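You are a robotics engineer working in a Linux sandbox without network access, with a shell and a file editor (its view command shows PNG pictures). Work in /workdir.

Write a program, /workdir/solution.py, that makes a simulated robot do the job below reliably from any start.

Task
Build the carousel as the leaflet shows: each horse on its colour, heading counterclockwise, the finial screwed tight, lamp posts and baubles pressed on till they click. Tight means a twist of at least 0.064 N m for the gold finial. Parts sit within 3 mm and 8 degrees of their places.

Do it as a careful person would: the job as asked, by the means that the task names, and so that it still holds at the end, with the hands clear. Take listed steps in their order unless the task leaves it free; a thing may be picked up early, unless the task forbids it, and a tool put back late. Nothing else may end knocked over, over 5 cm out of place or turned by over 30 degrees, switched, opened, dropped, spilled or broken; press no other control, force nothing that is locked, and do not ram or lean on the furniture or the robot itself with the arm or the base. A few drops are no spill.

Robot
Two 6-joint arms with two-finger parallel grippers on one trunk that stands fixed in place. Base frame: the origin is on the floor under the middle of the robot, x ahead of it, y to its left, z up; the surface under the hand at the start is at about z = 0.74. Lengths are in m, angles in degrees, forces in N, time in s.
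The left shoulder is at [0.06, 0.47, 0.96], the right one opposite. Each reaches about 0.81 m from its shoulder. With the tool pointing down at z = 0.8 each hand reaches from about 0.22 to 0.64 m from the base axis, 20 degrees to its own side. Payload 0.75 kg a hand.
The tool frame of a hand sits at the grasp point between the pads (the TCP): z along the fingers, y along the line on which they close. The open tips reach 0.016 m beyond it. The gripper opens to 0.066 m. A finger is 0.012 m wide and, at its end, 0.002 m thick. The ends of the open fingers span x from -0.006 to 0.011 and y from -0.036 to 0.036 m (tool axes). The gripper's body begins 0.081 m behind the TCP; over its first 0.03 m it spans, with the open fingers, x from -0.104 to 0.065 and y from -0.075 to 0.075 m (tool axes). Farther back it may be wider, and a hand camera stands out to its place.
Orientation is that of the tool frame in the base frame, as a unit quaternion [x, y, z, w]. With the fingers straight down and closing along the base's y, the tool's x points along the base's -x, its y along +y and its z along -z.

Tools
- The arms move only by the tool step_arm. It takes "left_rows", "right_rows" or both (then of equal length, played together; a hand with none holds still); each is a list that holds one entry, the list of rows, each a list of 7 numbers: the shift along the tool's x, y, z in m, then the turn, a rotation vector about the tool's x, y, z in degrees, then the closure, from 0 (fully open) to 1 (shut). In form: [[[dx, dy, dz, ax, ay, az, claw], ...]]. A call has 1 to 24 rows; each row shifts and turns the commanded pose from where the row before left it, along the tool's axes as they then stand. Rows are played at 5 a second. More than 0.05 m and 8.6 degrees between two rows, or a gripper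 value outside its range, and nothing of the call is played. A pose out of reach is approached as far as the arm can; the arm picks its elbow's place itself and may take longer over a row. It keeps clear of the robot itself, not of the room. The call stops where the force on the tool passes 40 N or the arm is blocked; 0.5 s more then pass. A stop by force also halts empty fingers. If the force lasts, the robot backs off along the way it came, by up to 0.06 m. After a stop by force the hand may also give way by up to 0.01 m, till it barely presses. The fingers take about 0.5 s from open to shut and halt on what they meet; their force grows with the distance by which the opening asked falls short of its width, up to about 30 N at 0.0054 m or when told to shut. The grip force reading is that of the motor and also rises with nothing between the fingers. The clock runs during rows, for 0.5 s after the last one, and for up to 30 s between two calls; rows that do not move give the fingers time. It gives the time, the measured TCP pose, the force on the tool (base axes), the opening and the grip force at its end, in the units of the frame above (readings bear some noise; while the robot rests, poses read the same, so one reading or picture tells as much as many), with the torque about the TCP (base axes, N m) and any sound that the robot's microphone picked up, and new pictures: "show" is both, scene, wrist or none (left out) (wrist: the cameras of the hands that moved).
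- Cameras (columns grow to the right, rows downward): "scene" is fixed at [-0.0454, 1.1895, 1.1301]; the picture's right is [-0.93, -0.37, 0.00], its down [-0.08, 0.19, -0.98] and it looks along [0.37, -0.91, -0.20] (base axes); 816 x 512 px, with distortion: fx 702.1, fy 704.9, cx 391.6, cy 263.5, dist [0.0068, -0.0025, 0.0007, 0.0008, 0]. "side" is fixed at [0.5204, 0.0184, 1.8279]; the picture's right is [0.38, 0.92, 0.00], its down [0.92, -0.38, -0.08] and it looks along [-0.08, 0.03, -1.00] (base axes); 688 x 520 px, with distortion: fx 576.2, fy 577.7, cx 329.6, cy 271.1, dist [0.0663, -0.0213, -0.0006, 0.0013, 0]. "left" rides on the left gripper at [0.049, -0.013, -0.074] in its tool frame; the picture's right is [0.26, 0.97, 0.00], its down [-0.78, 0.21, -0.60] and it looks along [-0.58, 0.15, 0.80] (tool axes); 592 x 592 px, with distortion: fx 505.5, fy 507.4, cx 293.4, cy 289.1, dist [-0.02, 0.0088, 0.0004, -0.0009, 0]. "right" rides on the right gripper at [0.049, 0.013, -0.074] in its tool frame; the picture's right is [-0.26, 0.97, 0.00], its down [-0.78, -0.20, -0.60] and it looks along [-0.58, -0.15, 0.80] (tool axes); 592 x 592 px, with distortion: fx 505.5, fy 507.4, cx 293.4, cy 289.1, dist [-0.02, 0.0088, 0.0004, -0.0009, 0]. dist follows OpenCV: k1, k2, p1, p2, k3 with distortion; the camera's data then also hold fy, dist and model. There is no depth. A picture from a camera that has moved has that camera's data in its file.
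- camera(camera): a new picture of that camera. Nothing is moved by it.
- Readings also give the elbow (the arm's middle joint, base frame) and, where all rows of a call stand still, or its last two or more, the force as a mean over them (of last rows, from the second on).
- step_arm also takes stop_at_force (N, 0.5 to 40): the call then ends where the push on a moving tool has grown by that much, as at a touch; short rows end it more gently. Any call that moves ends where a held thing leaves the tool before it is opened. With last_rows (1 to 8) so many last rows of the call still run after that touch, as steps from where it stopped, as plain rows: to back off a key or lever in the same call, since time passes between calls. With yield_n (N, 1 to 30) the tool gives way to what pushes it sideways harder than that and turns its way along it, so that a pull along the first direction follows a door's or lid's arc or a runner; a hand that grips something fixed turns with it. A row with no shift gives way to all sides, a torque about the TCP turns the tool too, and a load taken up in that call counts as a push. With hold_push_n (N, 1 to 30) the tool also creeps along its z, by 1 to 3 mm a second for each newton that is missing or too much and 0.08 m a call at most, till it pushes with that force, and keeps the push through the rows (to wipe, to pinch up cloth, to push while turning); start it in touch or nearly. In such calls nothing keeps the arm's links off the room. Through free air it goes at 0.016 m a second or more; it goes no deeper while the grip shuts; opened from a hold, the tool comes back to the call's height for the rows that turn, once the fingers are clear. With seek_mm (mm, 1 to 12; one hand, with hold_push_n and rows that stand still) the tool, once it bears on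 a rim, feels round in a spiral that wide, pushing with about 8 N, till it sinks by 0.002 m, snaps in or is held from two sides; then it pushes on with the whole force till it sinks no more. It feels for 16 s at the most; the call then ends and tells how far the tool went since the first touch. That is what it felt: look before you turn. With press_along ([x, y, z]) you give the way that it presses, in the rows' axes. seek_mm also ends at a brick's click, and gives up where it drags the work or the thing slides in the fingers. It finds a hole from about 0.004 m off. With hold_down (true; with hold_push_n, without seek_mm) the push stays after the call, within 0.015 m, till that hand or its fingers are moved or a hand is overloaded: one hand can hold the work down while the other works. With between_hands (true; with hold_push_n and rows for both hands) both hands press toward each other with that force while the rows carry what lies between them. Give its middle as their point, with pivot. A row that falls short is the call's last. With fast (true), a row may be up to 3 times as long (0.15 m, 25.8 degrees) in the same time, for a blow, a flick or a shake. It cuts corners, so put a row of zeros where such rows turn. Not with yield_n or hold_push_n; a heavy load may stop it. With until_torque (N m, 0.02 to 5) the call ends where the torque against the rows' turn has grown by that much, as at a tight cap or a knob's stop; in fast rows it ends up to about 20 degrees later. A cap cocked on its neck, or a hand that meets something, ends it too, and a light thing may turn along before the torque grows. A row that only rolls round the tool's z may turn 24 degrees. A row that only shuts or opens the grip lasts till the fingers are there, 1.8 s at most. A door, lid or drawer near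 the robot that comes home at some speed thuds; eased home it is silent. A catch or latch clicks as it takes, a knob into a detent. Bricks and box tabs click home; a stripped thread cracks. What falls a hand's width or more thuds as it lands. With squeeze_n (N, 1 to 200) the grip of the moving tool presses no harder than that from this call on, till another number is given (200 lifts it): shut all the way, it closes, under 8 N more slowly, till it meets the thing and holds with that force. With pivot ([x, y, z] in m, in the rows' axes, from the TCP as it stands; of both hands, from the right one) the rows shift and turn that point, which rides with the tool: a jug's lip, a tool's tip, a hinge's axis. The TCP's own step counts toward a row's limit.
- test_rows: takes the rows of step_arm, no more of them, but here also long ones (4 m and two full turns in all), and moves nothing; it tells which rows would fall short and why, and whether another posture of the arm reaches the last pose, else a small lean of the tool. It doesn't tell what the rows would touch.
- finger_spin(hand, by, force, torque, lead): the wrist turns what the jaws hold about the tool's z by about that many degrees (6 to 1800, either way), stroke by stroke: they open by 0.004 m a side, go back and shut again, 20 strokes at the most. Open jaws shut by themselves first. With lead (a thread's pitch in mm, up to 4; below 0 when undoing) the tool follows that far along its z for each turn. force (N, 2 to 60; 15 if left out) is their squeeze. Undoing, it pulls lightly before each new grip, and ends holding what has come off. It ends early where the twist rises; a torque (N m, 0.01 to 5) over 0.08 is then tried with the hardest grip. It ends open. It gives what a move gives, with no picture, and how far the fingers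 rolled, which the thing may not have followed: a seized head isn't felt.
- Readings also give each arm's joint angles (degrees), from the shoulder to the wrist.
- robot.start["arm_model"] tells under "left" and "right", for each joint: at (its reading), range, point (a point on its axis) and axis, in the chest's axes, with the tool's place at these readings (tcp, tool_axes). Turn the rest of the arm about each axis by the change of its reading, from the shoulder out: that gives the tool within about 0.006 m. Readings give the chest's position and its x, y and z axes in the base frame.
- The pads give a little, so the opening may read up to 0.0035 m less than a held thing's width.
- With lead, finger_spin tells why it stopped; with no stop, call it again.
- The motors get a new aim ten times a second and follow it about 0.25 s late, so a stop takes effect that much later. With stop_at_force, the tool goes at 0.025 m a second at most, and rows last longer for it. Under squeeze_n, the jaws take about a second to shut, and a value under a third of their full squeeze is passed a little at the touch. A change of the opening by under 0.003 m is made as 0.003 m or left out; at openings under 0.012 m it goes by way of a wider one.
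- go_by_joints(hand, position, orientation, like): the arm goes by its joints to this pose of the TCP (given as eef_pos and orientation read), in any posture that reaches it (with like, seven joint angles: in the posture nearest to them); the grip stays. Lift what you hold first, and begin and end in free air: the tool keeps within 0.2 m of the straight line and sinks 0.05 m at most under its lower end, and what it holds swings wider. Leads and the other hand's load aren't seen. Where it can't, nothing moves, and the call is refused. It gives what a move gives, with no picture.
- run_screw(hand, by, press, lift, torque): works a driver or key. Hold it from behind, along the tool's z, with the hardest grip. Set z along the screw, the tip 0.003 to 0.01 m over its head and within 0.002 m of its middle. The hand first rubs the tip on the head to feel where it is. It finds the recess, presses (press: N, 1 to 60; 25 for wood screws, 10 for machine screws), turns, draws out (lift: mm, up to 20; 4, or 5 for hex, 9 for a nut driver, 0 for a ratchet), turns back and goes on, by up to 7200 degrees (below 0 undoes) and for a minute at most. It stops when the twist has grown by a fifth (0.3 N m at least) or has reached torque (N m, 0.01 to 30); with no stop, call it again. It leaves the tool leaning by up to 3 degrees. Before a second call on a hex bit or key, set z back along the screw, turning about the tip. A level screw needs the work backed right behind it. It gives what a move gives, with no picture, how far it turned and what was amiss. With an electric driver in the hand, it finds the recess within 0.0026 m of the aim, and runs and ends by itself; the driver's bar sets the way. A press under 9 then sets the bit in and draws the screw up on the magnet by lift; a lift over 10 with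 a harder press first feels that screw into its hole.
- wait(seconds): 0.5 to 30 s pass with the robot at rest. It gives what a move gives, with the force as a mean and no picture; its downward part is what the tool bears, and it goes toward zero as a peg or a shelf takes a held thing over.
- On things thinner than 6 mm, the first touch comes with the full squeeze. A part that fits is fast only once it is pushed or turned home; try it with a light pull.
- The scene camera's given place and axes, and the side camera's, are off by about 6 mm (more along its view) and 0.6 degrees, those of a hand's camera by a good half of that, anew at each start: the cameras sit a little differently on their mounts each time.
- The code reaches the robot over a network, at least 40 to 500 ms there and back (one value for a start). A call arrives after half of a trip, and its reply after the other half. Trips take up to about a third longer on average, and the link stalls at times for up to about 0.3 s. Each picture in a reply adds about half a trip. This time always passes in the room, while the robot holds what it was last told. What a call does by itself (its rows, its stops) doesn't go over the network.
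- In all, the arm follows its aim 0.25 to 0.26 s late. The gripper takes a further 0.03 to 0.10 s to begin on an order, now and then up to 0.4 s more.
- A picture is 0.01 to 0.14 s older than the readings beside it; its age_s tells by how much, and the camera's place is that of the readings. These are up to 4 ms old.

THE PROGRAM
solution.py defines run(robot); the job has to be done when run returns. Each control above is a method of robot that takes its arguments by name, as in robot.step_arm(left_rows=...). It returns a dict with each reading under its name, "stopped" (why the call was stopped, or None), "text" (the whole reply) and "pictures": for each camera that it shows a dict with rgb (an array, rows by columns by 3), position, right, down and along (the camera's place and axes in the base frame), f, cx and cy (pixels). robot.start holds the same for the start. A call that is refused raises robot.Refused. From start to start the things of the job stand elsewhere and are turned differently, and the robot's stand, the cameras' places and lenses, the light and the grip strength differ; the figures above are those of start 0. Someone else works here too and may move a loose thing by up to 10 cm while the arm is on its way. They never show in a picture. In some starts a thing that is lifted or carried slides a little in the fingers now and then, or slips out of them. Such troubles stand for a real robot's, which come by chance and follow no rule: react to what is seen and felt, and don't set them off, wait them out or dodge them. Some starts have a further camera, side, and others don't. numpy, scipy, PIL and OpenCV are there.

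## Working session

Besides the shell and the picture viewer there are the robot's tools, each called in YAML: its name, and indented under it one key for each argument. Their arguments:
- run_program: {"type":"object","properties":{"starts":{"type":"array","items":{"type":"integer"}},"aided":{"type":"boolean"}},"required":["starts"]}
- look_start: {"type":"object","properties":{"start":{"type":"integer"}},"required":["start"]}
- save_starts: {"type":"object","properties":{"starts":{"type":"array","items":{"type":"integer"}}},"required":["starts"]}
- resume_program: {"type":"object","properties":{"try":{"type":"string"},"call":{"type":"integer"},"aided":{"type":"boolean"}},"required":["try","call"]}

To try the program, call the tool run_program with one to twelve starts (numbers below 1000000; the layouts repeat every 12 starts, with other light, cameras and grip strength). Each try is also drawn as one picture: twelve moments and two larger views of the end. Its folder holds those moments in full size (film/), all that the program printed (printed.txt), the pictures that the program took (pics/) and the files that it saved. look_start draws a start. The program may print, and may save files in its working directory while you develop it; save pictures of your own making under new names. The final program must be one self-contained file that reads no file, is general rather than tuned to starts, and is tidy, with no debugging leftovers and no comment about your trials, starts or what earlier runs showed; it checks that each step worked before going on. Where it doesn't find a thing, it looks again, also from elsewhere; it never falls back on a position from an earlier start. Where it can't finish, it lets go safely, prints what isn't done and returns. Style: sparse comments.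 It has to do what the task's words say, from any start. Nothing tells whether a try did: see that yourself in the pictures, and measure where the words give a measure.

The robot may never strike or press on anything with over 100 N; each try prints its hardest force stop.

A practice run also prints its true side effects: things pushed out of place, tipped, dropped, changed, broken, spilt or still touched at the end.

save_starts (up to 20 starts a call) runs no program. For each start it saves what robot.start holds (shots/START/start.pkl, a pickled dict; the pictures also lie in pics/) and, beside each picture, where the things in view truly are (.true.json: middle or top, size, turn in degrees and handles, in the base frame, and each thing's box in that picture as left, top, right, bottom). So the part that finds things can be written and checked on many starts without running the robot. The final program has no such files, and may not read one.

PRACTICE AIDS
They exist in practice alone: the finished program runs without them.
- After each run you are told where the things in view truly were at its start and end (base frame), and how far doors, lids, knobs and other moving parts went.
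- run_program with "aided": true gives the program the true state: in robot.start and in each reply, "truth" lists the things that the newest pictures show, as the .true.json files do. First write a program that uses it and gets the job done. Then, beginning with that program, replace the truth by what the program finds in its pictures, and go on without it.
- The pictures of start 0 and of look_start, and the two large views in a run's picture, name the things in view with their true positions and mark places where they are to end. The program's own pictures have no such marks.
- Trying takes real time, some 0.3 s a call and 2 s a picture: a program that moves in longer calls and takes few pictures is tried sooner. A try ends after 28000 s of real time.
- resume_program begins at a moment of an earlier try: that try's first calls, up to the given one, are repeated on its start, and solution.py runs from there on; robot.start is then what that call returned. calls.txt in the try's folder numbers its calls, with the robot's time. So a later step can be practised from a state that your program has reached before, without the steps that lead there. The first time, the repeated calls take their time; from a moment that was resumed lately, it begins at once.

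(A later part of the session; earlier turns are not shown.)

```bash
cd /workdir; cat src/64_grips.py src/70_bench.py
```

```text
# ---------------------------------------------------------------- grips

PAD_END, PAD_HALF = np.array([2.5, 0, 16]) * MM, 6 * MM
SLANTS = np.array([0, 15, 25, 33, 40, 47, 54, 62, 75, 90, 105, 120, 135, -15, -25, -33, -40, -47, -54, -62, -75, -90,
                   -105, -120, -135]) * DEG
SLANT_COSTS = np.where(np.abs(SLANTS) > 80 * DEG, np.inf, 0.5 * SLANTS ** 2)
SPIN_STEP = 7.5 * DEG
SPINS = turn(Z, np.arange(48) * SPIN_STEP)
FINGER_ROOM, RELEASE_ROOM, HOVER, HOP_COST = 11 * MM, 5 * MM, 35 * MM, 3.0


def holds(kind):
    """For each slant of the fingers against a part's axis, the part's pose in the hand that pinches it.

    At positive slants the camera is above the fingers when the part is upright."""
    sin, cos = np.abs(np.sin(SLANTS)), np.cos(SLANTS)
    beyond = 8 * MM * sin
    if kind not in HORSES:
        beyond = np.minimum(beyond, kind.width / 2 - 1 * MM - PAD_HALF * np.abs(cos))
    height = kind.grip_height - PAD_HALF * (1 - sin) * np.sign(cos)
    return shift(*PAD_END) @ turn(Y, np.pi - SLANTS) @ shift(np.sign(SLANTS) * beyond, 0, -height)


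def levelled(kind, pose):
    """A round part's pose, turned about its axis till its y axis is level."""
    return pose if kind.period else pose @ turn(Z, np.arctan2(-pose[2, 1], -pose[2, 0]))


def effort(arm, tools, terrain, opening):
    """A cost for working at each of these tool poses, which are reached from above; infinite where it cannot be."""
    shape, tools = tools.shape[:-2], tools.reshape(-1, 4, 4)
    cost = np.where(tools[:, 2, 2] < 0.1, 0, np.inf)
    q = arm.joints(tools)
    cost += strain(q + arm.errors[:6]) + 0.3 * strain(arm.joints(shift(z=HOVER / 2) @ tools, q) + arm.errors[:6])
    good = np.isfinite(cost)
    good[good] = terrain.clears(tools[good], opening)
    good[good] = terrain.spares(arm, q[good])
    cost[good] += 1.0 * ~terrain.clears(tools[good], opening, 3 * MM)
    return np.where(good, cost, np.inf).reshape(shape)


def alike(kind, costs):
    """The least of the costs of spins that give the same grip."""
    return costs.reshape(*costs.shape[:-1], -1, round(kind.period / SPIN_STEP) or 1).min(-2)


def symmetries(kind):
    return SPINS[::round(kind.period / SPIN_STEP) or 1]


def any_grip(part, arm, terrain):
    """The best grip of any attitude that does for moving a part: its cost, the tool's pose and the opening."""
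    azimuth, lean, spin = combos(range(0, 360, 10), range(0, 60, 5), range(0, 360, 10)) * DEG
    attitudes = turn(Z, azimuth) @ turn(Y, np.pi - lean) @ turn(Z, spin)
    attitudes = attitudes[np.abs(attitudes[:, 2, 1]) < 0.4]
    skews = np.arcsin(np.abs(attitudes[:, :3, 1] @ part.pose[:3, 2]))
    best = np.inf, None, None
    for height, width, greatest in part.kind.pinches:
        for least, most in ((0, 8 * DEG), (8 * DEG, min(greatest, 30 * DEG)), (30 * DEG, greatest)):
            chosen = (skews >= least) & (skews <= most)
            opening = width + 8 * MM + 15 * MM * np.sin(most)
            for depth, penalty in ((10.5, 0), (13, 0.5)) if chosen.any() else ():
                tools = shift(*apply(part.pose, [(0, 0, height)])[0]) @ attitudes[chosen] @ shift(-PAD_END[0], 0, -depth * MM)
                costs = effort(arm, tools, terrain, opening) + penalty + 2 * np.minimum(skews[chosen], 0.6) + 3 * np.abs(
                    tools[:, 2, 1]) + 0.5 * tools[:, 2, 2] + 0.5
                if costs.min() < best[0]:
                    best = costs.min(), tools[costs.argmin()], opening
    return best


def resting_places(part, arms, terrain):
    """Poses on free, level ground near either arm and between them, in which a part can be put down."""
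    heights = terrain.heights
    level = np.abs(heights - ground(FLOOR_PLAN)) + cv2.morphologyEx(heights, cv2.MORPH_GRADIENT, disc_mask(1)) < MM
    level[tuple(cells(TRAY_SOCKETS).T)] = False
    room = CELL * cv2.distanceTransform(np.uint8(level & (heights < -0.02)), cv2.DIST_L2, 3)
    spare = room - (part.shape.radius if abs(part.pose[2, 2]) < 0.8 or part.kind is CANOPY else 15 * MM)
    fair = np.where(spare > 8 * MM, np.minimum(spare, 0.045), -9)
    off = np.array([np.abs(norm(FLOOR_PLAN - arm.base[:2, 3], axis=2) - 0.48) for arm in arms])
    centre = norm(FLOOR_PLAN - (-0.1, 0), axis=2)
    kind, places = part.kind, []
    attitudes = list(turn(Z, np.arange(0, kind.period or 1e-6, 30 * DEG)))
    if abs(part.pose[2, 2]) < 0.8 and len(kind.rests) > 1:
        spin = np.arctan2(part.pose[2, 1], -part.pose[2, 0])
        attitudes += list(turn(Z, np.arange(0, 360, 30) * DEG) @ turn(Y, kind.rests[1]) @ turn(Z, spin))
    for remoteness in (*off, off.max(0)):
        score = fair - 0.3 * remoteness - 0.03 * centre
        spot = FLOOR_PLAN[np.unravel_index(score.argmax(), score.shape)]
        if score.max() > -1:
            places += list(dropped(part.shape, shift(*spot) @ np.array(attitudes) @ shift(z=-part.shape.middle[2])))
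    return np.array(places).reshape(-1, 4, 4)


class Route:
    """The cheapest way to get a part to one of the goals, by putting it down and taking it anew where need be."""

    def __init__(self, part, goals, arms, terrain):
        self.part, self.goals, self.arms, self.terrain = part, goals, arms, terrain
        kind = part.kind
        self.places = resting_places(part, arms, terrain)
        rests = alike(kind, self.table(self.places, FINGER_ROOM))
        self.ahead = alike(kind, self.table(goals, RELEASE_ROOM)).min(1) + SLANT_COSTS[:, None]
        fragile = (self.places[:, 2, 2] > 0.9) * (kind is POST) * 2.0
        for _ in range(3):
            self.worth = (rests + self.ahead[:, None]).min((0, 2, 3), initial=np.inf) + HOP_COST + fragile
            self.ahead = np.minimum(self.ahead, (rests + self.worth[:, None, None]).min(1, initial=np.inf))

    def table(self, poses, room):
        """The effort for each arm, pose, slant and spin."""
        tools = poses[:, None, None] @ SPINS @ inv(holds(self.part.kind))[:, None]
        return np.array([effort(arm, tools, self.terrain, self.part.kind.width + room) for arm in self.arms])

    def first_grip(self):
        """The cost of the way, the arm, its pose at the part and its opening."""
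        part, kind = self.part, self.part.kind
        pose, options = levelled(kind, part.pose), []
        for room, penalty in ((FINGER_ROOM, 0), (7 * MM, 0.7)):
            costs = self.table(pose[None], room)[:, 0] + np.tile(self.ahead, len(SPINS) // self.ahead.shape[2])
            tools = pose @ SPINS @ inv(holds(kind))[:, None]
            costs += 6 * np.abs(tools[..., 2, 1]) + penalty
            side, slant, spin = np.unravel_index(costs.argmin(), costs.shape)
            options.append((costs.min(), self.arms[side], tools[slant, spin], kind.width + room))
        onward = self.worth.min(initial=np.inf) + 0.5
        if min(option[0] for option in options) > onward + 0.5:
            for arm in self.arms:
                cost, tool, opening = any_grip(part, arm, self.terrain)
                options.append((cost + onward, arm, tool, opening))
        return min(options, key=lambda option: option[0])

    def best(self, arm, poses, room, extra=0.0, spins=None):
        """Of these poses for the part in the hand and their equals, the cheapest: its cost, index and pose."""
        poses = poses[:, None] @ (symmetries(self.part.kind) if spins is None else spins)
        costs = effort(arm, poses @ inv(arm.hold), self.terrain, arm.opening + room) + np.reshape(extra, (-1, 1))
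        index = np.unravel_index(costs.argmin(), costs.shape)
        return costs[index], index[0], poses[index]

# ---------------------------------------------------------------- the bench as the robot knows it

WORK_AREA = (np.abs(SEARCH_AREA[..., :2] - (-0.06, 0)) < (0.27, 0.56)).all(2)
ON_DECK = norm(SEARCH_AREA[..., :2], axis=2) < DECK_RADIUS
SWEEPS = ([(0.13, 0.02), (0.1, 0.17), (0.1, 0.34), (-0.04, 0.42), (-0.19, 0.36), (-0.03, 0.22), (-0.19, 0.15), (-0.17, -0.02)],
          [(0.12, 0.09), (0.12, 0.26), (0.04, 0.46), (-0.13, 0.48), (-0.25, 0.3), (-0.11, 0.28), (-0.1, 0.1), (-0.26, 0.05)])
DECK_IN_PLACE = DECK, np.eye(4)


class Part:
    """One of the things to be fitted; its pose is the last one known."""

    def __init__(self, kind):
        self.kind, self.shape, self.pose, self.state = kind, kind.shape, None, MISSING

    @property
    def middle(self):
        return apply(self.pose, [self.shape.middle])[0]


class Bench:
    """Both arms, the parts and the fixed things around them."""

    def __init__(self, robot):
        self.robot = robot
        self.arms = [Arm(robot, side) for side in ("left", "right")]
        self.parts = [Part(kind) for kind in SEARCH_ORDER for _ in range(4 if kind in (POST, BAUBLE) else 1)]
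        self.clutter = np.zeros_like(WORK_AREA)
        self.scenery = np.float32(np.maximum(0.06, TABLE_Z + 1.9 * (FLOOR_PLAN[..., 0] - 0.15)))

    def those(self, state, *kinds):
        return [part for part in self.parts if part.state == state and (not kinds or part.kind in kinds)]

    def things(self, *without):
        """The (shape, pose) pairs of the deck and of the parts that lie about or are fitted."""
        return [DECK_IN_PLACE] + [(p.shape, p.pose) for p in self.those(LOOSE) + self.those(FITTED) if p not in without]

    def terrain(self, *without):
        return Terrain(self.scenery, self.things(*without))

    def other(self, arm):
        return self.arms[arm is self.arms[0]]

    def nearer(self, point):
        return min(self.arms, key=lambda arm: norm(arm.base[:2, 3] - point[:2]))

    def surroundings(self, arm):
        other = self.other(arm)
        return Terrain(self.scenery, self.things(), limbs(other) + burden(other))

    def move(self, arm, q):
        """Takes an arm to a posture, round the parts and the other arm."""
        travel(arm, q, self.surroundings(arm))

    def park(self, arm):
        if np.abs(arm.q - PARKED).max() > 6 * DEG:
            self.move(arm, PARKED)

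    def look_at(self, arm, target, distance, sight=DOWN, margin=0.03):
        """Takes a picture of a point, from as near to this line of sight as the arm can."""
        self.park(self.other(arm))
        q, sights, cost = viewpoints(arm, target, distance * np.array([0.85, 1, 1.15]), self.terrain(), margin)
        if not len(q):
            raise Trouble(f"the {arm.side} camera cannot be brought there")
        self.move(arm, q[np.argmin(cost + 8 * norm(sights - sight, axis=1) ** 2 + 0.2 * norm(q - arm.q, axis=1))])
        return arm.look()

    def find_deck(self, arm):
        for target in ((0, 0, 0), (0, 0.15, 0), (0, -0.15, 0), (-0.12, 0, 0), (-0.12, 0.25, 0), (-0.12, -0.25, 0)):
            view = self.look_at(arm, np.array(target), 0.34, margin=0.07)
            guess = spot_deck(view, 0.3, np.arange(0, 360, 10) * DEG)
            sighting = guess is not None and sight_deck(view, guess)
            if sighting:
                arm.stand = inv(guess) @ arm.stand
                arm.calibrate(view.q, *sighting)
                return view
        raise Trouble("the carousel's deck is not to be seen")

    def calibrate(self, arm, count=10):
        """Looks at the deck from postures that differ as much as they can; gives the views."""
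        views = [self.find_deck(arm)]
        terrain, visited = self.terrain(), [arm.q]
        while len(views) < count:
            if len(visited) > 2 * count:
                raise Trouble("the deck is not seen well enough")
            margin = 0.06 if len(views) < 4 else 0.025
            q, sights, cost = viewpoints(arm, np.zeros(3), (0.17, 0.22, 0.28, 0.34), terrain, margin)
            novelty = norm((q[:, None] - visited) * (3, 2, 1.5, 1, 1, 0.8), axis=2).min(1)
            visited.append(q[np.argmax(novelty - 0.3 * cost - 0.12 * norm(q - arm.q, axis=1) - 9 * (sights[:, 2] > -0.55))])
            self.move(arm, visited[-1])
            view = arm.look()
            guess = spot_deck(view, 0.07, np.arange(-8, 9, 4) * DEG)
            sighting = guess is not None and sight_deck(view, guess)
            if sighting:
                arm.calibrate(view.q, *sighting)
                views.append(view)
        for view in views:
            arm.locate(view)
        return views

    def sweep(self, arm, spots):
        """Pictures of this arm's half of the bench."""
        return [self.look_at(arm, np.array([x, -arm.signs[0] * y, TRAY_Z]), 0.3) for x, y in spots]

    def bareness(self, views):
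        for view in views:
            view.cover([DECK_IN_PLACE])
        return poll(SEARCH_AREA, views, [WOOD, GREY])

    def map_scenery(self, views):
        """Whatever wide thing hides the table, and is neither deck nor canopy, counts as a steep mound."""
        known = norm(SEARCH_AREA[..., :2], axis=2) < 0.105
        for canopy in self.those(LOOSE, CANOPY):
            known |= norm(SEARCH_AREA[..., :2] - canopy.pose[:2, 3], axis=2) < 0.09
        clutter = cv2.morphologyEx(np.uint8((self.bareness(views) < 0.4) & ~known), cv2.MORPH_OPEN, disc_mask(7))
        self.clutter = cv2.dilate(clutter, disc_mask(1)) > 0
        wide = cv2.resize(np.uint8(self.clutter), FLOOR_PLAN.shape[1::-1], interpolation=cv2.INTER_NEAREST)
        mound = 0.01 * wide + 2.2 * CELL * cv2.distanceTransform(wide, cv2.DIST_L2, 3)
        mound = np.minimum(mound, np.where(FLOOR_PLAN[..., 0] > TRAY_HIGH[0], 0.35, 0.11))
        self.scenery = np.float32(np.maximum(ground(FLOOR_PLAN), TABLE_Z + mound))
        stamp(self.scenery, TRAY, np.eye(4))

    def seek(self, views, kinds=SEARCH_ORDER, on_deck=False):
        """Looks in these views for the missing parts, on the deck or off it."""
        bare = self.bareness(views)
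        for kind in kinds:
            missing, things = self.those(MISSING, kind), self.things()
            if missing:
                area = bare < 0.3 if kind is CANOPY else cv2.dilate(np.uint8(bare < 0.5), disc_mask(2)) > 0
                area = ON_DECK if on_deck else area & WORK_AREA & ~self.clutter
                for view in views:
                    view.cover(things[on_deck:])
                for part, (pose, _) in zip(missing, search(kind, views, things, len(missing), area)):
                    part.pose, part.state = pose, LOOSE

    def review(self, views):
        """Counts those loose parts as missing whose places these views show without them."""
        for part in self.those(LOOSE):
            near = [view for view in views if view.holds(view.project(apply(part.pose, part.shape.points[:20]))).all()]
            for view in near:
                view.cover(self.things(part))
            near = [view for view in near if view.shows(view.project(apply(part.pose, part.shape.points[:40]))).mean() > 0.7]
            if near and likeness(part.shape, climb(part.shape, part.pose[None], near[:3])[0][:1], near[:3])[0] < 0.15:
                part.state = MISSING

    def survey(self):
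        """Calibrates the arms and finds the parts and the things around them."""
        views = []
        for arm in self.arms:
            views += self.calibrate(arm) + self.sweep(arm, SWEEPS[0])
        self.find(views)

    def find(self, views=()):
        """Looks for the missing parts: about where they were, then all over the bench."""
        views = list(views)
        for part in self.those(MISSING):
            if part.state == MISSING and part.pose is not None:
                spot = np.r_[part.middle[:2], ground(part.middle)]
                views += [self.look_at(self.nearer(spot), spot, 0.27, unit(DOWN + (x, y, 0)))
                          for x, y in ((-0.2, 0), (0.3, 0.6), (0.3, -0.6))]
                self.review(views[-3:])
                self.seek(views)
                self.seek(views[-3:], on_deck=True) if norm(spot[:2]) < 0.15 else None
        for spots in ([], *SWEEPS[::-1]):
            if not self.those(MISSING):
                return
            views += [view for arm in self.arms for view in self.sweep(arm, spots)]
            if views and not self.mapped:
                self.clutter[:] = False
                self.seek(views, [CANOPY])
                self.map_scenery(views)
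            self.seek(views)
```

```bash
cd /workdir; cat src/80_hands.py src/85_fitting.py; cat solution.py
```

```text
# ---------------------------------------------------------------- picking up and putting down

RESTING_SPREAD, HELD_SPREAD = (6, 6, 1.5, 4, 4, 15), (3, 0.5, 3, 3, 10, 3)


def raised(pose, height):
    return shift(z=height) @ pose


class Hands(Bench):
    """Picks parts up, measures how they sit in the hand and puts them down."""

    def sighted(self, part, views):
        """Where these views show a part that lay at about its known pose, or None."""
        things = self.things(part)
        for view in views:
            view.cover(things)
        starts = [part.pose, climb(part.shape, part.pose[None], views)[0][0]]
        pose, quality = max((refine(part.kind, start, views, things, anchored(part.kind, start, RESTING_SPREAD),
                                    (12, 7, 4, 3, 2)) for start in starts), key=lambda fit: fit[1])
        return pose if quality > 0.45 else None

    def lookout(self, arm, tool):
        """A posture short of a grip from which the camera sees the part."""
        tools = raised(tool @ shift(z=-0.04), np.arange(0.01, 0.1, 0.01))
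        q = arm.joints(tools, arm.joints(tool))
        free = self.terrain().passes(arm, q, 12 * MM) & (norm(arm.tool(q) - tools, axis=(1, 2)) < 0.02)
        if not free.any():
            raise Trouble("there is no room above the part")
        return q[free.argmax()]

    def grasp(self, arm, part, tool, opening):
        """Takes the part with this pose of the hand, corrected by a close look, and lifts it."""
        self.park(self.other(arm))
        arm.rest(2, FULL_OPENING)
        self.move(arm, self.lookout(arm, tool))
        pose = self.sighted(part, [arm.look()])
        if pose is None:
            part.pose = None
            raise Trouble(f"the {part.kind.name} is not where it was")
        grip = inv(part.pose) @ tool
        tool, part.pose = pose @ grip, pose
        above = max(arm.tool()[2, 3] - tool[2, 3], 0.02)
        arm.glide(raised(tool, above), raised(tool, 15 * MM), opening=opening)
        arm.poise(raised(tool, 5 * MM), PAD_END, 2 * MM, 2)
        arm.land(tool)
        hold = inv(arm.tool()) @ part.pose
        arm.rest(5, 0)
        arm.part, arm.hold, part.pose = part, shift(y=-(hold @ shift(z=part.kind.grip_height))[1, 3]) @ hold, None
        arm.glide(raised(arm.tool(), above))
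        self.feel_hold(arm)

    def held_prior(self, arm, tool):
        return anchored(arm.part.kind, tool @ arm.hold, HELD_SPREAD, tool @ shift(PAD_END[0], 0, 10 * MM))

    def feel_hold(self, arm):
        """Measures with the hand's own camera how the part sits between the fingers."""
        view, tool = arm.look(), arm.tool()
        view.cover([])
        pose, quality = refine(arm.part.kind, tool @ arm.hold, [view], [], self.held_prior(arm, tool), (16, 10, 6, 4, 3))
        arm.hold = inv(tool) @ pose
        return quality

    def put_down(self, arm, pose):
        tool, part = pose @ inv(arm.hold), arm.part
        self.move(arm, arm.joints(raised(tool, HOVER), arm.joints(tool)))
        arm.poise(raised(tool, 6 * MM), PAD_END, 2 * MM, 2)
        arm.land(raised(tool, -2 * MM))
        self.let_go(arm, pose, FINGER_ROOM)

    def let_go(self, arm, pose, room):
        arm.slacken()
        tool = arm.tool()
        arm.rest(3, max(arm.opening + MM, arm.part.kind.width) + room)
        arm.part.pose, arm.part, arm.hold = pose, None, None
        arm.glide(raised(tool, HOVER), pace=0.01)

    def fetch(self, part, goals):
        """Ends with the part in a hand that can bring it to one of the goals; gives the arm and that goal."""
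        for _ in range(5):
            route = Route(part, goals, self.arms, self.terrain(part))
            cost, arm, tool, opening = route.first_grip()
            if not np.isfinite(cost):
                raise Trouble(f"no hand gets at the {part.kind.name}")
            self.grasp(arm, part, tool, opening)
            direct, _, goal = route.best(arm, goals, RELEASE_ROOM)
            onward, _, place = route.best(arm, route.places, FINGER_ROOM, route.worth)
            if direct <= onward + 1:
                return arm, goal
            self.put_down(arm, place)
        raise Trouble(f"the {part.kind.name} does not come into a useful grip")

    def watch_posts(self, watcher, points, count=2):
        """Postures from which the free arm's camera sees these points from different sides."""
        worker = self.other(watcher)
        blockers = self.things() + limbs(worker)
        middle = points.mean(0)
        q, sights, cost = viewpoints(watcher, middle, (0.15, 0.18, 0.22, 0.27), self.surroundings(watcher), 22 * MM)
        if not len(q):
            raise Trouble(f"the {watcher.side} camera cannot be brought there")
        eyes = (watcher.tool(q) @ watcher.mount)[:, :3, 3]
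        hidden = np.mean([cast(p, unit(eyes - p), blockers)[0] < norm(eyes - p, axis=1) for p in points], 0)
        cost = 0.3 * cost + 8 * hidden + 10 * norm(eyes - middle, axis=1) + 8 * (sights[:, 2] + 0.5) ** 2
        if count == 1:
            return q[[cost.argmin()]]
        level = unit(sights[:, :2])
        pairs = cost + cost[:, None] + 4 * (level @ level.T) ** 2 + 0.1 * norm(q - q[:, None], axis=2)
        return q[list(np.unravel_index(pairs.argmin(), pairs.shape))]

    def witness(self, watcher, target, pose):
        """A picture of the other hand's work, its camera's pose set right by the target at this pose."""
        worker, view = self.other(watcher), watcher.look()
        view.screens += limbs(worker)[:3]
        others = [thing for thing in self.things() if thing[0] is not target]
        stiffness = np.diag(np.repeat([1 / (1.5 * MM), 1 / (0.5 * DEG)], 3) ** 2)
        seen, met, _, _ = fit_shape(target, pose, [view], lambda p: (stiffness, gap(p, pose)), others + burden(worker),
                                    (10, 6, 4, 3, 2, 2))
        view.pose, view.met = pose @ inv(seen) @ view.pose, met
        view.screens = [(shape, pose @ inv(seen) @ p) for shape, p in view.screens]
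        view.cover([])
        return view

    def measure(self, part, pose, views, spread=(3, 3, 3, 5, 5, 5)):
        """Fits a part to close views, from about this pose; gives the pose and how good it is."""
        things = self.things(part)
        if part.kind in (LOWER, UPPER):
            pose = refine(part.kind, pose, views, things, anchored(part.kind, pose, spread), (10, 6, 4))[0]
            pose, spread = squared(part.kind, pose, views, things), (*spread[:5], 0.7)
        return refine(part.kind, pose, views, things, anchored(part.kind, pose, spread), (10, 6, 4, 3, 2, 2))

# ---------------------------------------------------------------- fitting parts

AIM_SPOTS = combos(*[np.arange(-2, 2.01, 0.1) * MM] * 2).T


def bell(offsets, spread):
    return np.exp(-0.5 * (offsets ** 2).sum(-1) / spread ** 2)


def facing(kind, pose, goal):
    """The equal of the goal that is nearest to this attitude of a part."""
    angle = np.arctan2(*(inv(goal) @ pose)[1::-1, 0])
    return goal @ turn(Z, kind.period * round(angle / kind.period) if kind.period else angle)


class Fitter(Hands):
    """Sets parts into their places. `base` is the (shape, pose) pair of the thing that takes the part."""

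    def watch(self, watcher, points, base):
        """Two views of these points from different sides."""
        views = []
        for q in sorted(self.watch_posts(watcher, points), key=lambda q: norm(q - watcher.q)):
            self.move(watcher, q)
            views.append(self.witness(watcher, *base))
        return views

    def line_up(self, arm, goal, base):
        """Holds the part just over its place and has the other hand measure how it sits."""
        part = arm.part
        arm.glide(raised(facing(part.kind, arm.held(), goal), part.kind.mouth + 11 * MM) @ inv(arm.hold))
        views = self.watch(self.other(arm), apply(goal, [(0, 0, part.kind.mouth + z * MM) for z in (0, 12, 24)]), base)
        pose, quality = self.measure(part, arm.held(), views)
        arm.hold = inv(arm.tool()) @ pose
        return quality

    def peck(self, arm, goal, tries=6):
        """Sets the part lightly on the likeliest spots, one after the other, till it sinks in."""
        mouth = raised(goal, arm.part.kind.mouth)
        arm.poise(raised(mouth, 4 * MM) @ inv(arm.hold), arm.hold[:3, 3], 0.8 * MM, 3)
        odds, drift = bell(AIM_SPOTS, 0.5 * MM), np.zeros(2)
        for _ in range(tries):
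            spot = AIM_SPOTS[cv2.GaussianBlur(odds.reshape(41, 41), (0, 0), 3).argmax()]
            arm.land(shift(*spot - drift, -2.8 * MM) @ mouth @ inv(arm.hold))
            offset = (arm.held() - mouth)[:3, 3]
            if -2.4 * MM < offset[2] < -0.6 * MM:
                arm.play([arm.aim + arm.give(1.5 * DOWN, arm.hold[:3, 3])] * 2)
            if (arm.held() - mouth)[2, 3] < -2.2 * MM:
                return True
            drift += 0.4 * (offset[:2] - spot)
            odds *= 1 - 0.9 * bell(AIM_SPOTS - offset[:2], 0.33 * MM)
        return False

    def enter(self, arm, goal, base):
        """Gets the part's foot through the mouth of its place; gives the goal as it was met."""
        part = arm.part
        for _ in range(5):
            self.line_up(arm, goal, base)
            goal = facing(part.kind, arm.held(), goal)
            if self.peck(arm, goal):
                view = self.witness(self.other(arm), *base)
                pose = refine(part.kind, arm.held(), [view], self.things(), anchored(part.kind, arm.held(), (1, 1, 3, 4, 4, 1)))[0]
                if (pose - goal)[2, 3] < part.kind.mouth - 1.2 * MM:
                    return shift(*(arm.held() - goal)[:2, 3]) @ goal
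        raise Trouble(f"the {part.kind.name} does not go in")

    def click(self, arm, goal):
        """Presses harder and harder till the part clicks home."""
        heard, foot = len(arm.sounds), arm.hold[:3, 3]
        arm.glide(goal @ inv(arm.hold), pace=4 * MM)
        aim = arm.aim
        for force in range(6, 40, 3):
            arm.play([aim + arm.give(force * DOWN, foot)] * 2)
            if len(arm.sounds) > heard or (arm.held() - goal)[2, 3] < -5 * MM:
                break
        return len(arm.sounds) > heard

    def inspect(self, watcher, part, base):
        """Measures a part that has been let go; False if it is not where it was left."""
        views = self.watch(watcher, apply(part.pose, part.shape.points[:5]), base)
        part.pose, quality = self.measure(part, part.pose, views, (1.5, 1.5, 2, 4, 4, 5))
        return quality > 0.35

    def sweeps(self, arm, pose, hold, terrain):
        """The longest row of hand poses that turns a round part clockwise where it stands."""
        tools = np.tile(pose @ SPINS[::-1] @ inv(hold), (2, 1, 1))
        costs, q = effort(arm, tools, terrain, FINIAL.width + FINGER_ROOM), arm.joints(tools)
        best, first = slice(0, 0), 0
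        for last in range(len(tools)):
            if costs[last] > 2.5:
                first = last + 1
            elif np.abs(q[last] - q[last - 1]).max() > 20 * DEG:
                first = last
            if best.stop - best.start < last + 1 - first <= 24:
                best = slice(first, last + 1)
        return tools[best]
import sys; sys.path.insert(0,'/workdir/dev')
from x import *
def tr(b,w,base,tag):
    v=b.witness(w,*base)
    print('TT',tag,[(t['name'][:6],np.round((np.array(t['centre'])-b.O)/MM).tolist(),t['tilt']) for t in w.reply['truth'] if norm(np.array(t['centre'])[:2]-b.O[:2])<.075],b.other(w).sounds)
    return v
def run(robot):
    b=restore(robot,Fitter,0,'finial'); P=lambda k:[p for p in b.parts if p.kind is k]
    ca,fi=P(CANOPY)[0],P(FINIAL)[0]; arm=b.arms[0]; arm.part=None; fi.pose=shift(z=.126); ca.pose=shift(z=.08)@turn(Z,87*DEG)
    arm.aim=arm.q-sag(arm.q); arm.command=links(arm.aim)[2]
    arm.rest(1,.05,squeeze_n=200); arm.glide(raised(arm.tool(),HOVER)); print(b.inspect(arm,ca,(DECK,np.eye(4))) if 0 else '')
    base=(ca.shape,ca.pose)
    goals=list(ca.pose@turn(Z,np.arange(4)*90*DEG)@shift(.054,0,.0217))
    for part,k in zip([p for p in P(BAUBLE) if p.pose[1,3]>.2],(3,1)):
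        arm,goal=b.fetch(part,goals[k][None]); w=b.other(arm); print('FETCHED',desc(goal@inv(arm.hold)),goal[:3,3])
        b.move(arm,arm.joints(raised(goal,BAUBLE.mouth+HOVER)@inv(arm.hold)))
        for _ in range(3):
            b.line_up(arm,goal,base); goal=facing(BAUBLE,arm.held(),goal)
            ok=b.peck(arm,goal); v=tr(b,w,base,'peck')
            if ok: break
        foot=arm.hold[:3,3]; arm.glide(goal@inv(arm.hold),pace=4*MM); aim=arm.aim; tr(b,w,base,'down'); heard=len(arm.sounds)
        for force in range(4,30,3):
            arm.play([aim+arm.give(force*DOWN,foot)]*2); tr(b,w,base,force)
            if len(arm.sounds)>heard or (arm.held()-goal)[2,3]<-12*MM: break
        arm.glide(goal@inv(arm.hold)); tr(b,w,base,'back')
        b.let_go(arm,goal,RELEASE_ROOM); tr(b,w,base,'free')
```

```bash
cd /workdir/dev; for f in lib.py x.py known.py replay.py mock.py logr.py sh.sh rv.py t22.py; do echo "=== $f"; cat $f; done
```

```text
=== lib.py
import glob,sys,pickle,json,time
sys.path.insert(0,'/workdir'); sys.path.insert(0,'/workdir/dev')
from mont import mont
from logr import load
for _f in sorted(glob.glob('/workdir/src/[0-9]*.py')): exec(compile(open(_f).read(),_f,'exec'))
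np.set_printoptions(suppress=True,linewidth=200,precision=2)
COLS=[(200,160,100),(120,120,120),(255,200,0),(255,255,255),(150,0,255),(0,200,160),(255,90,150),(0,0,0),(200,200,200),(0,0,255),(60,30,0)]
def labelimg(v): return np.uint8(COLS)[ODDS[:PALE].argmax(0)[v.shades]]
def overlay(v,items,others=(),size=400,crop=True,reach=3,rot=True,pad=12):
    P=[]
    for sh,po in items:
        p,n,c=v.outline(sh,po,others,3)
        if len(p): f,w=v.match(p,n,c,reach); P.append((v.project(p),f,w))
    if not P: return np.zeros((size,size,3),np.uint8)
    uv,f,w=(np.concatenate(a) for a in zip(*P))
    if crop: c=(uv.min(0)+uv.max(0))/2; r=(uv.max(0)-uv.min(0)).max()/2+pad
    else: c=(v.size-1)/2; r=v.size.max()/2
    s=size/2/r*(-1 if rot else 1); A=np.array([[s,0,size/2-s*c[0]],[0,s,size/2-s*c[1]]])
    im=cv2.warpAffine(v.rgb,A,(size,size),flags=cv2.INTER_CUBIC)[...,::-1].copy()
    for a,b,ww in zip(uv,f,w):
        good=ww>.3 and norm(a-b)<1.2
        cv2.circle(im,tuple(np.round((A@[*a,1])*16).astype(int)),16,(0,255,0) if good else (0,0,255),-1,cv2.LINE_AA,4)
    return im
=== x.py
from known import *
from logr import Log
Y0={0:.1,2:.1,7:.1,1:-.1,3:-.1,10:-.1,11:-.1}
def which(robot):
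    keys=json.load(open('/workdir/dev/keys.json'))
    return int(min(keys,key=lambda k:norm(np.array(keys[k])-robot.start['left_eef_pos'])))
def setup(robot,cls):
    sys.stdout=open('out.txt','w',buffering=1)
    s=which(robot); b=fill(cls(Log(robot)),s); b.O=np.array([.525,Y0.get(s,0),.79]); hook(b); return b
def callers(skip=('play','rest','glide','swing','swing_far','travel','move','<lambda>','<genexpr>','<listcomp>','note','n2','r2')):
    f=sys._getframe(1); out=[]
    while f and len(out)<2:
        if f.f_code.co_name not in skip: out.append(f.f_code.co_name)
        f=f.f_back
    return '/'.join(out[::-1])
def hook(b):
    import lib
    note,ref=Arm.note,lib.refine
    def n2(arm,reply):
        note(arm,reply); st(b,arm,callers())
    Arm.note=n2
    def r2(kind,start,views,things,*a,**k):
        pose,q=ref(kind,start,views,things,*a,**k); who=callers()
        if 'search' not in who:
            g=gap(start,pose); print('    refine',who,kind.name,'q%.2f'%q,np.round(pose[:3,3]/MM,1),'tilt',np.round(pose[:2,2]/DEG,1),'change',np.round(g[:3]/MM,1),np.round(g[3:]/DEG,1),[round(getattr(v,'met',0),2) for v in views])
            cv2.imwrite('o%04d.jpg'%b.robot.n,np.hstack([overlay(v,[(kind.shape,pose)],size=360,pad=30) for v in views[:3]]))
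        return pose,q
    lib.refine=r2
def truth(b,arm,name,near):
    T=[t for t in arm.reply.get('truth') or [] if t['name']==name]
    if not T: return None
    t=min(T,key=lambda t:norm(np.array(t['centre'])-b.O-near)); return (np.array(t['centre'])-b.O)/MM,t['tilt'],t['yaw']
def st(b,arm,tag):
    r=arm.reply; s='%3d t%.0f %s %s op%.1f g%.0f F%s'%(b.robot.n,r['time_s'],tag,arm.side[0],arm.opening/MM,r[arm.side+'_grip_force'],np.round(arm.wrench[:3],0))
    if arm.part:
        p=arm.tool()@arm.hold; s+=' part %s tilt %s'%(np.round(p[:3,3]/MM,1),np.round(p[:2,2]/DEG,1))
    else: s+=' tool %s'%np.round(arm.tool()[:3,3]/MM,1)
    if r['stopped']: s+=' STOP '+str(r['stopped'])
    extra=[k for k in r if r[k] is not None and not k.startswith(('left','right','chest')) and k not in('time_s','stopped','text','pictures','truth')]
    if extra: s+=' '+str({k:r[k] for k in extra})
    print(s)
def desc(tool): 
    z=tool[:3,2]; return 'az %d lean %d roll %d cam%s'%(np.arctan2(z[1],z[0])/DEG,np.arccos(-z[2])/DEG,np.arcsin(tool[2,1])/DEG,'over' if tool[2,0]>0 else 'under')
def checkpoint(b,tag):
    S=dict(layout=b.layout,O=b.O,parts=[(p.pose,p.fitted) for p in b.parts],arms=[(a.aim,a.bias,a.claw,a.hold,a.part and b.parts.index(a.part),a.run) for a in b.arms],n=b.robot.n)
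    pickle.dump(S,open(f'/workdir/dev/ck_{b.layout}_{tag}.pkl','wb')); print('CHECKPOINT',tag,b.robot.n)
def restore(robot,cls,s,tag):
    sys.stdout=open('out.txt','w',buffering=1)
    S=pickle.load(open(f'/workdir/dev/ck_{s}_{tag}.pkl','rb')); b=offline(s,cls); b.robot=Log(robot); b.O=S['O']; b.robot.n=S['n']
    for p,c in zip(b.parts,S['parts']): p.pose,p.fitted=c
    for a,c in zip(b.arms,S['arms']):
        a.robot=b.robot; a.note(robot.start); a.aim,a.bias,a.claw,a.hold,i,a.run=c; a.command=links(a.aim)[2]; a.part=None if i is None else b.parts[i]
    hook(b); return b
=== known.py
from gt import *
def prep(s):
    b=bench(f'010_start{s}'); G=pickle.load(open(f'/workdir/dev/gt{s}.pkl','rb'))
    for v in b.views: v.cover([(DECK,np.eye(4))])
    b.map_scenery(poll(SEARCH_AREA,b.views,[WOOD,GREY]),[p for t,p in G if 'canopy' in t['name']][0])
    pickle.dump(dict(scenery=b.scenery,clutter=b.clutter,cal=[(a.stand,a.bracket,a.errors,a.sightings,a.whites) for a in b.arms],parts=[(t['name'],p) for t,p in G],key=b.robot.start['left_eef_pos'],start=b.robot.start),open(f'/workdir/dev/known{s}.pkl','wb'))
def fill(b,s):
    K=pickle.load(open(f'/workdir/dev/known{s}.pkl','rb')); b.scenery,b.clutter=K['scenery'],K['clutter']
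    for a,c in zip(b.arms,K['cal']): a.stand,a.bracket,a.errors,a.sightings,a.whites=c
    b.parts=[Part(KINDS[n],levelled(KINDS[n],p)) for n,p in K['parts']]; b.layout=s; return b
def offline(s,cls):
    class R: start=pickle.load(open(f'/workdir/dev/known{s}.pkl','rb'))['start']
    return fill(cls(R),s)
if __name__=='__main__':
    keys={}
    for s in range(12): prep(s); keys[s]=pickle.load(open(f'known{s}.pkl','rb'))['key']
    json.dump({k:list(map(float,v)) for k,v in keys.items()},open('keys.json','w')); print(keys)
=== replay.py
from lib import *
Y0={0:.1,2:.1,7:.1,1:-.1,3:-.1,10:-.1,11:-.1}
class R: pass
def bench(run,keep=lambda i:True,calls=None):
    d='/workdir/runs/'+run; L=load(d); r=R(); r.start=L[0][2]; b=Bench(r); b.layout=int(run.split('start')[1])%12; b.O=np.array([.525,Y0.get(b.layout,0),.79]); T={}
    for a,c in zip(b.arms,pickle.load(open(d+'/cal.pkl','rb'))): a.stand,a.bracket,a.errors,a.sightings=c
    i=0
    for n,l in enumerate(L[1:],1):
        for t in l[2].get('truth',[]) or []: T[t['name'],tuple(t['centre'])]=t
        for a in b.arms:
            if a.side in l[2].get('pictures',{}) and 'time_s' in l[2]:
                if keep(i) and (calls is None or n in calls):
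                    a.note(l[2]); a.rest=lambda **k:None; v=a.look(); v.call=n; b.views.append(v)
                i+=1
    b.truth=[dict(t,c=np.array(t['centre'])-b.O) for t in T.values()]; b.log=L if calls is not None else None
    return b
=== mock.py
from lib import *
import kin
class Refused(Exception): pass
class Mock:
    """kinematics only; pictures painted from the model"""
    Refused=Refused
    def __init__(s,start=0,y0=.1,items=()):
        s.start=pickle.load(open(f'/workdir/shots/{start}/start.pkl','rb')); s.q={h:kin.q6(s.start[h+'_joint angles']) for h in kin.SG}
        s.aim={h:kin.fk(h,s.q[h]) for h in kin.SG}; s.o={h:.066 for h in kin.SG}; s.W=shift(.525,y0,.79); s.items=list(items); s.n=0
        s.M={h:inv(kin.pose(s.start,h))@View(s.start['pictures'][h]).read for h in kin.SG}
    def paint(s,h):
        p=dict(s.start['pictures'][h]); C=kin.fk(h,s.q[h])@s.M[h]; p.update(position=C[:3,3],right=C[:3,0],down=C[:3,1],along=C[:3,2],dist=np.zeros(5)); v=View(p); v.pose=inv(s.W)@C
        rgb=np.uint8([(200,160,115),(133,127,120),(200,140,40),(240,230,205),(150,90,200),(50,160,140),(230,90,140),(35,35,35),(150,70,100),(50,40,30)])
        im=np.zeros((592,592,3),np.uint8); im[:]=rgb[0]
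        for sh,po in [(TRAY,np.eye(4)),(DECK,np.eye(4))]+s.items:
            c=apply(po,sh.corners.reshape(-1,3)).reshape(-1,3,3); f=((v.pose[:3,3]-c[:,0])*(sh.normals@po[:3,:3].T)).sum(1)>0
            f&=((c-v.pose[:3,3])@v.pose[:3,2]).min(1)>.01
            for t,k in zip(v.project(c[f]),sh.colours[f]): cv2.fillConvexPoly(im,np.int32(np.round(t*16)),rgb[k].tolist(),8,4)
        p['rgb']=cv2.GaussianBlur(im,(0,0),.8); return p
    def reply(s,show=()):
        s.n+=1; r=dict(stopped=None,text='',time_s=s.n,pictures={h:s.paint(h) for h in show})
        for h in kin.SG:
            M=kin.fk(h,s.q[h]); r.update({h+'_eef_pos':M[:3,3],h+'_orientation':Rotation.from_matrix(M[:3,:3]).as_quat(),h+'_joint angles':kin.q7(s.q[h]),h+'_contact_force':[0,0,0],h+'_moment':[0,0,0],h+'_opening':s.o[h],h+'_grip_force':0})
        return r
    def follow(s,h,near):
        g=np.array([1,1,1,1,1,1.]); g[[0,3,5]]=kin.SG[h]; a=angles(inv(shift(*kin.sh(h)))@s.aim[h],near*g); c=a+sag(a)
        s.q[h]=np.clip(s.q[h]*g,c-FRICTION,c+FRICTION)*g
    def go_by_joints(s,hand,position,orientation,like):
        s.aim[hand]=frame(Rotation.from_quat(orientation).as_matrix(),position); s.follow(hand,kin.q6(like)); return s.reply()
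    def step_arm(s,show=None,**k):
        hs=[h for h in kin.SG if h+'_rows' in k]
        for h in hs:
            rows=k[h+'_rows'][0]; assert 1<=len(rows)<=24
            for r in rows:
                assert norm(r[:3])<=.05 and norm(r[3:6])<=8.6 and 0<=r[6]<=1,r
                s.aim[h]=s.aim[h]@twist(np.r_[r[:3],np.array(r[3:6])*DEG]); s.follow(h,s.q[h]); s.o[h]=.066*(1-r[6])
        return s.reply(hs if show=='wrist' else ())
=== logr.py
import pickle,time
class Log:
    def __init__(s,robot):
        s._r=robot; s.Refused=robot.Refused; s.start=robot.start; s._f=open('log.pkl','wb'); s.n=0
        pickle.dump(('start',{},robot.start,time.time()),s._f); s._f.flush()
    def __getattr__(s,name):
        f=getattr(s._r,name)
        def g(**k):
            s.n+=1
            try: r=f(**k)
            except s.Refused as e: pickle.dump(("refused",k,None,time.time()),s._f); print("REFUSED",name,str(e)[:160]); raise
            pickle.dump((name,k,r,time.time()),s._f); s._f.flush(); return r
        return g
def load(d):
    out=[]
    with open(d+'/log.pkl','rb') as f:
        while True:
            try: out.append(pickle.load(f))
            except EOFError: break
    return out
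=== sh.sh
#!/bin/bash
# usage: sh.sh run [from] [to] [extra grep -v]
sed 's/np.float64//g; s/\[ */[/g; s/  */ /g' /workdir/runs/$1/out.txt | awk -v a=${2:-0} -v b=${3:-99999} '{ if ($1+0>0) n=$1+0; if (n>=a && n<=b) print }' | grep -v "/look \|/park \|/watch ${4:+\|$4}" | cut -c1-160
=== rv.py
from x import *
def views_of(run,cls=Hands):
    """all wrist views of a dev run, keyed by time; view.tools = both tool poses"""
    L=load('/workdir/runs/'+run); s=int(run.split('start')[1])%12
    class R: start=L[0][2]
    b=fill(cls(R),s); out={}
    for n,(name,k,r,_) in enumerate(L[1:],1):
        if not r or 'time_s' not in r: continue
        for a in b.arms:
            a.note(r)
        for a in b.arms:
            if a.side in (r.get('pictures') or {}):
                a.rest=lambda **k:None; v=a.look(); v.tools=[x.tool() for x in b.arms]; v.limbs=limbs(b.other(a))[:3]; v.n=n; v.truth=r.get('truth'); out[round(r['time_s'])]=v
    return b,out
def corrected(v,target,pose,others=()):
    v.screens=v.screens+v.limbs; st=np.diag(np.repeat([1/(1.5*MM),1/(.5*DEG)],3)**2)
    seen,met,_,_=fit_shape(target,pose,[v],lambda p:(st,gap(p,pose)),others,(8,5,3,2,2)); v.pose=pose@inv(seen)@v.pose; v.screens=[(s,pose@inv(seen)@p) for s,p in v.screens]; v.cover([]); return v
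def save(ims,cols=4):
    while len(ims)%cols: ims.append(ims[0]*0)
    cv2.imwrite('/workdir/v/m.png',np.vstack([np.hstack(ims[i:i+cols]) for i in range(0,len(ims),cols)]))
=== t22.py
from known import *
import re
az,le,ro=combos(range(0,360,8),range(0,75,4),range(0,360,10))*DEG
ORI=turn(Z,az)@turn(Y,np.pi-le)@turn(Z,ro); ok=np.abs(ORI[:,2,1])<.65; ORI,az,le,ro=ORI[ok],az[ok],le[ok],ro[ok]
def anygrip(b,p,T,room=6*MM):
    k=p.kind; ax=p.pose[:3,2]; out=[]
    C={POST:[(35,13.4,25),(39,13.4,25),(31,13.4,25),(4,13.6,25),(19,4.6,10)],BAUBLE:[(14.3,16.3,90),(4,14,15)],FINIAL:[(6,24,20),(22,15.6,40)]}[k]
    for a in b.arms:
      for h,w,dm in C:
        c=apply(p.pose,[[0,0,h*MM]])[0]; d=np.arcsin(np.abs(ORI[:,:3,1]@ax))
        for px,pz in ((2.5,10),(2.5,13.5),(-1.5,13.5),(6.5,13.5)):
            sel=np.flatnonzero(d<dm*DEG); tools=shift(*c)@ORI[sel]@shift(-px*MM,0,-pz*MM); q=a.joints(tools)+a.errors[:6]
            q2=q.copy(); q2[:,2]=np.where(q[:,2]>22*DEG,np.maximum(q[:,2],30*DEG),q[:,2]); g=np.isfinite(strain(q2)); sel,tools=sel[g],tools[g]
            if not len(sel): continue
            W=np.maximum(w*MM/np.cos(np.minimum(d[sel],.6))+.012*np.tan(np.minimum(d[sel],.6)),0) if dm<90 else np.where(d[sel]<.5,w*MM,.031)
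            for op in np.unique(np.ceil(W/.003)*.003):
                m=np.ceil(W/.003)*.003==op; tl=tools[m]; s2=sel[m]; F=np.r_[TIP_POINTS,FINGER_POINTS]+(0,(op+room)/2-.001,0); F=np.r_[F,F*(1,-1,1)]
                g=T.headroom(tl,FINGER.vertices[FINGER.vertices[:,2]>0]*1+(0,op/2,0),0)>-.004; tl,s2=tl[g],s2[g]
                if not len(tl): continue
                g=T.headroom(tl,BODY_POINTS,.003)>0; tl,s2=tl[g],s2[g]
                for i,mg in enumerate((0,1.5,3,4.5)):
                    if not len(tl): break
                    r=T.headroom(tl,F,mg*MM)
                    if i==0: out.append((min(r.max()/MM,0),a.side[0],h,px,pz,*(np.array([az,le,ro])[:,s2[r.argmax()]]/DEG).round().astype(int),0))
                    g=r>-.0005; tl,s2=tl[g],s2[g]
                    if len(tl): out.append((mg,a.side[0],h,px,pz,*(np.array([az,le,ro])[:,s2[0]]/DEG).round().astype(int),len(tl)))
    return max(out,key=lambda o:(o[0],o[-1])) if out else None
for s in map(int,sys.argv[1:]):
    b=offline(s,Bench)
    for p in b.parts:
        if p.kind in (POST,BAUBLE,FINIAL):
            T=b.terrain(p); tools=p.pose@SPINS[None]@inv(holds(p.kind))[:,None]
            if min(effort(a,tools,T,p.kind.width+FINGER_ROOM).min() for a in b.arms)>2:
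                r=anygrip(b,p,T); print(s,p.kind.name[:8].ljust(8),np.round(apply(p.pose,[p.shape.middle])[0]/MM),'tilt %d az %d'%(np.arccos(p.pose[2,2])/DEG,np.arctan2(p.pose[1,2],p.pose[0,2])/DEG),r and ' '.join(str(x) if isinstance(x,str) else '%g'%round(x,1) for x in r))
```

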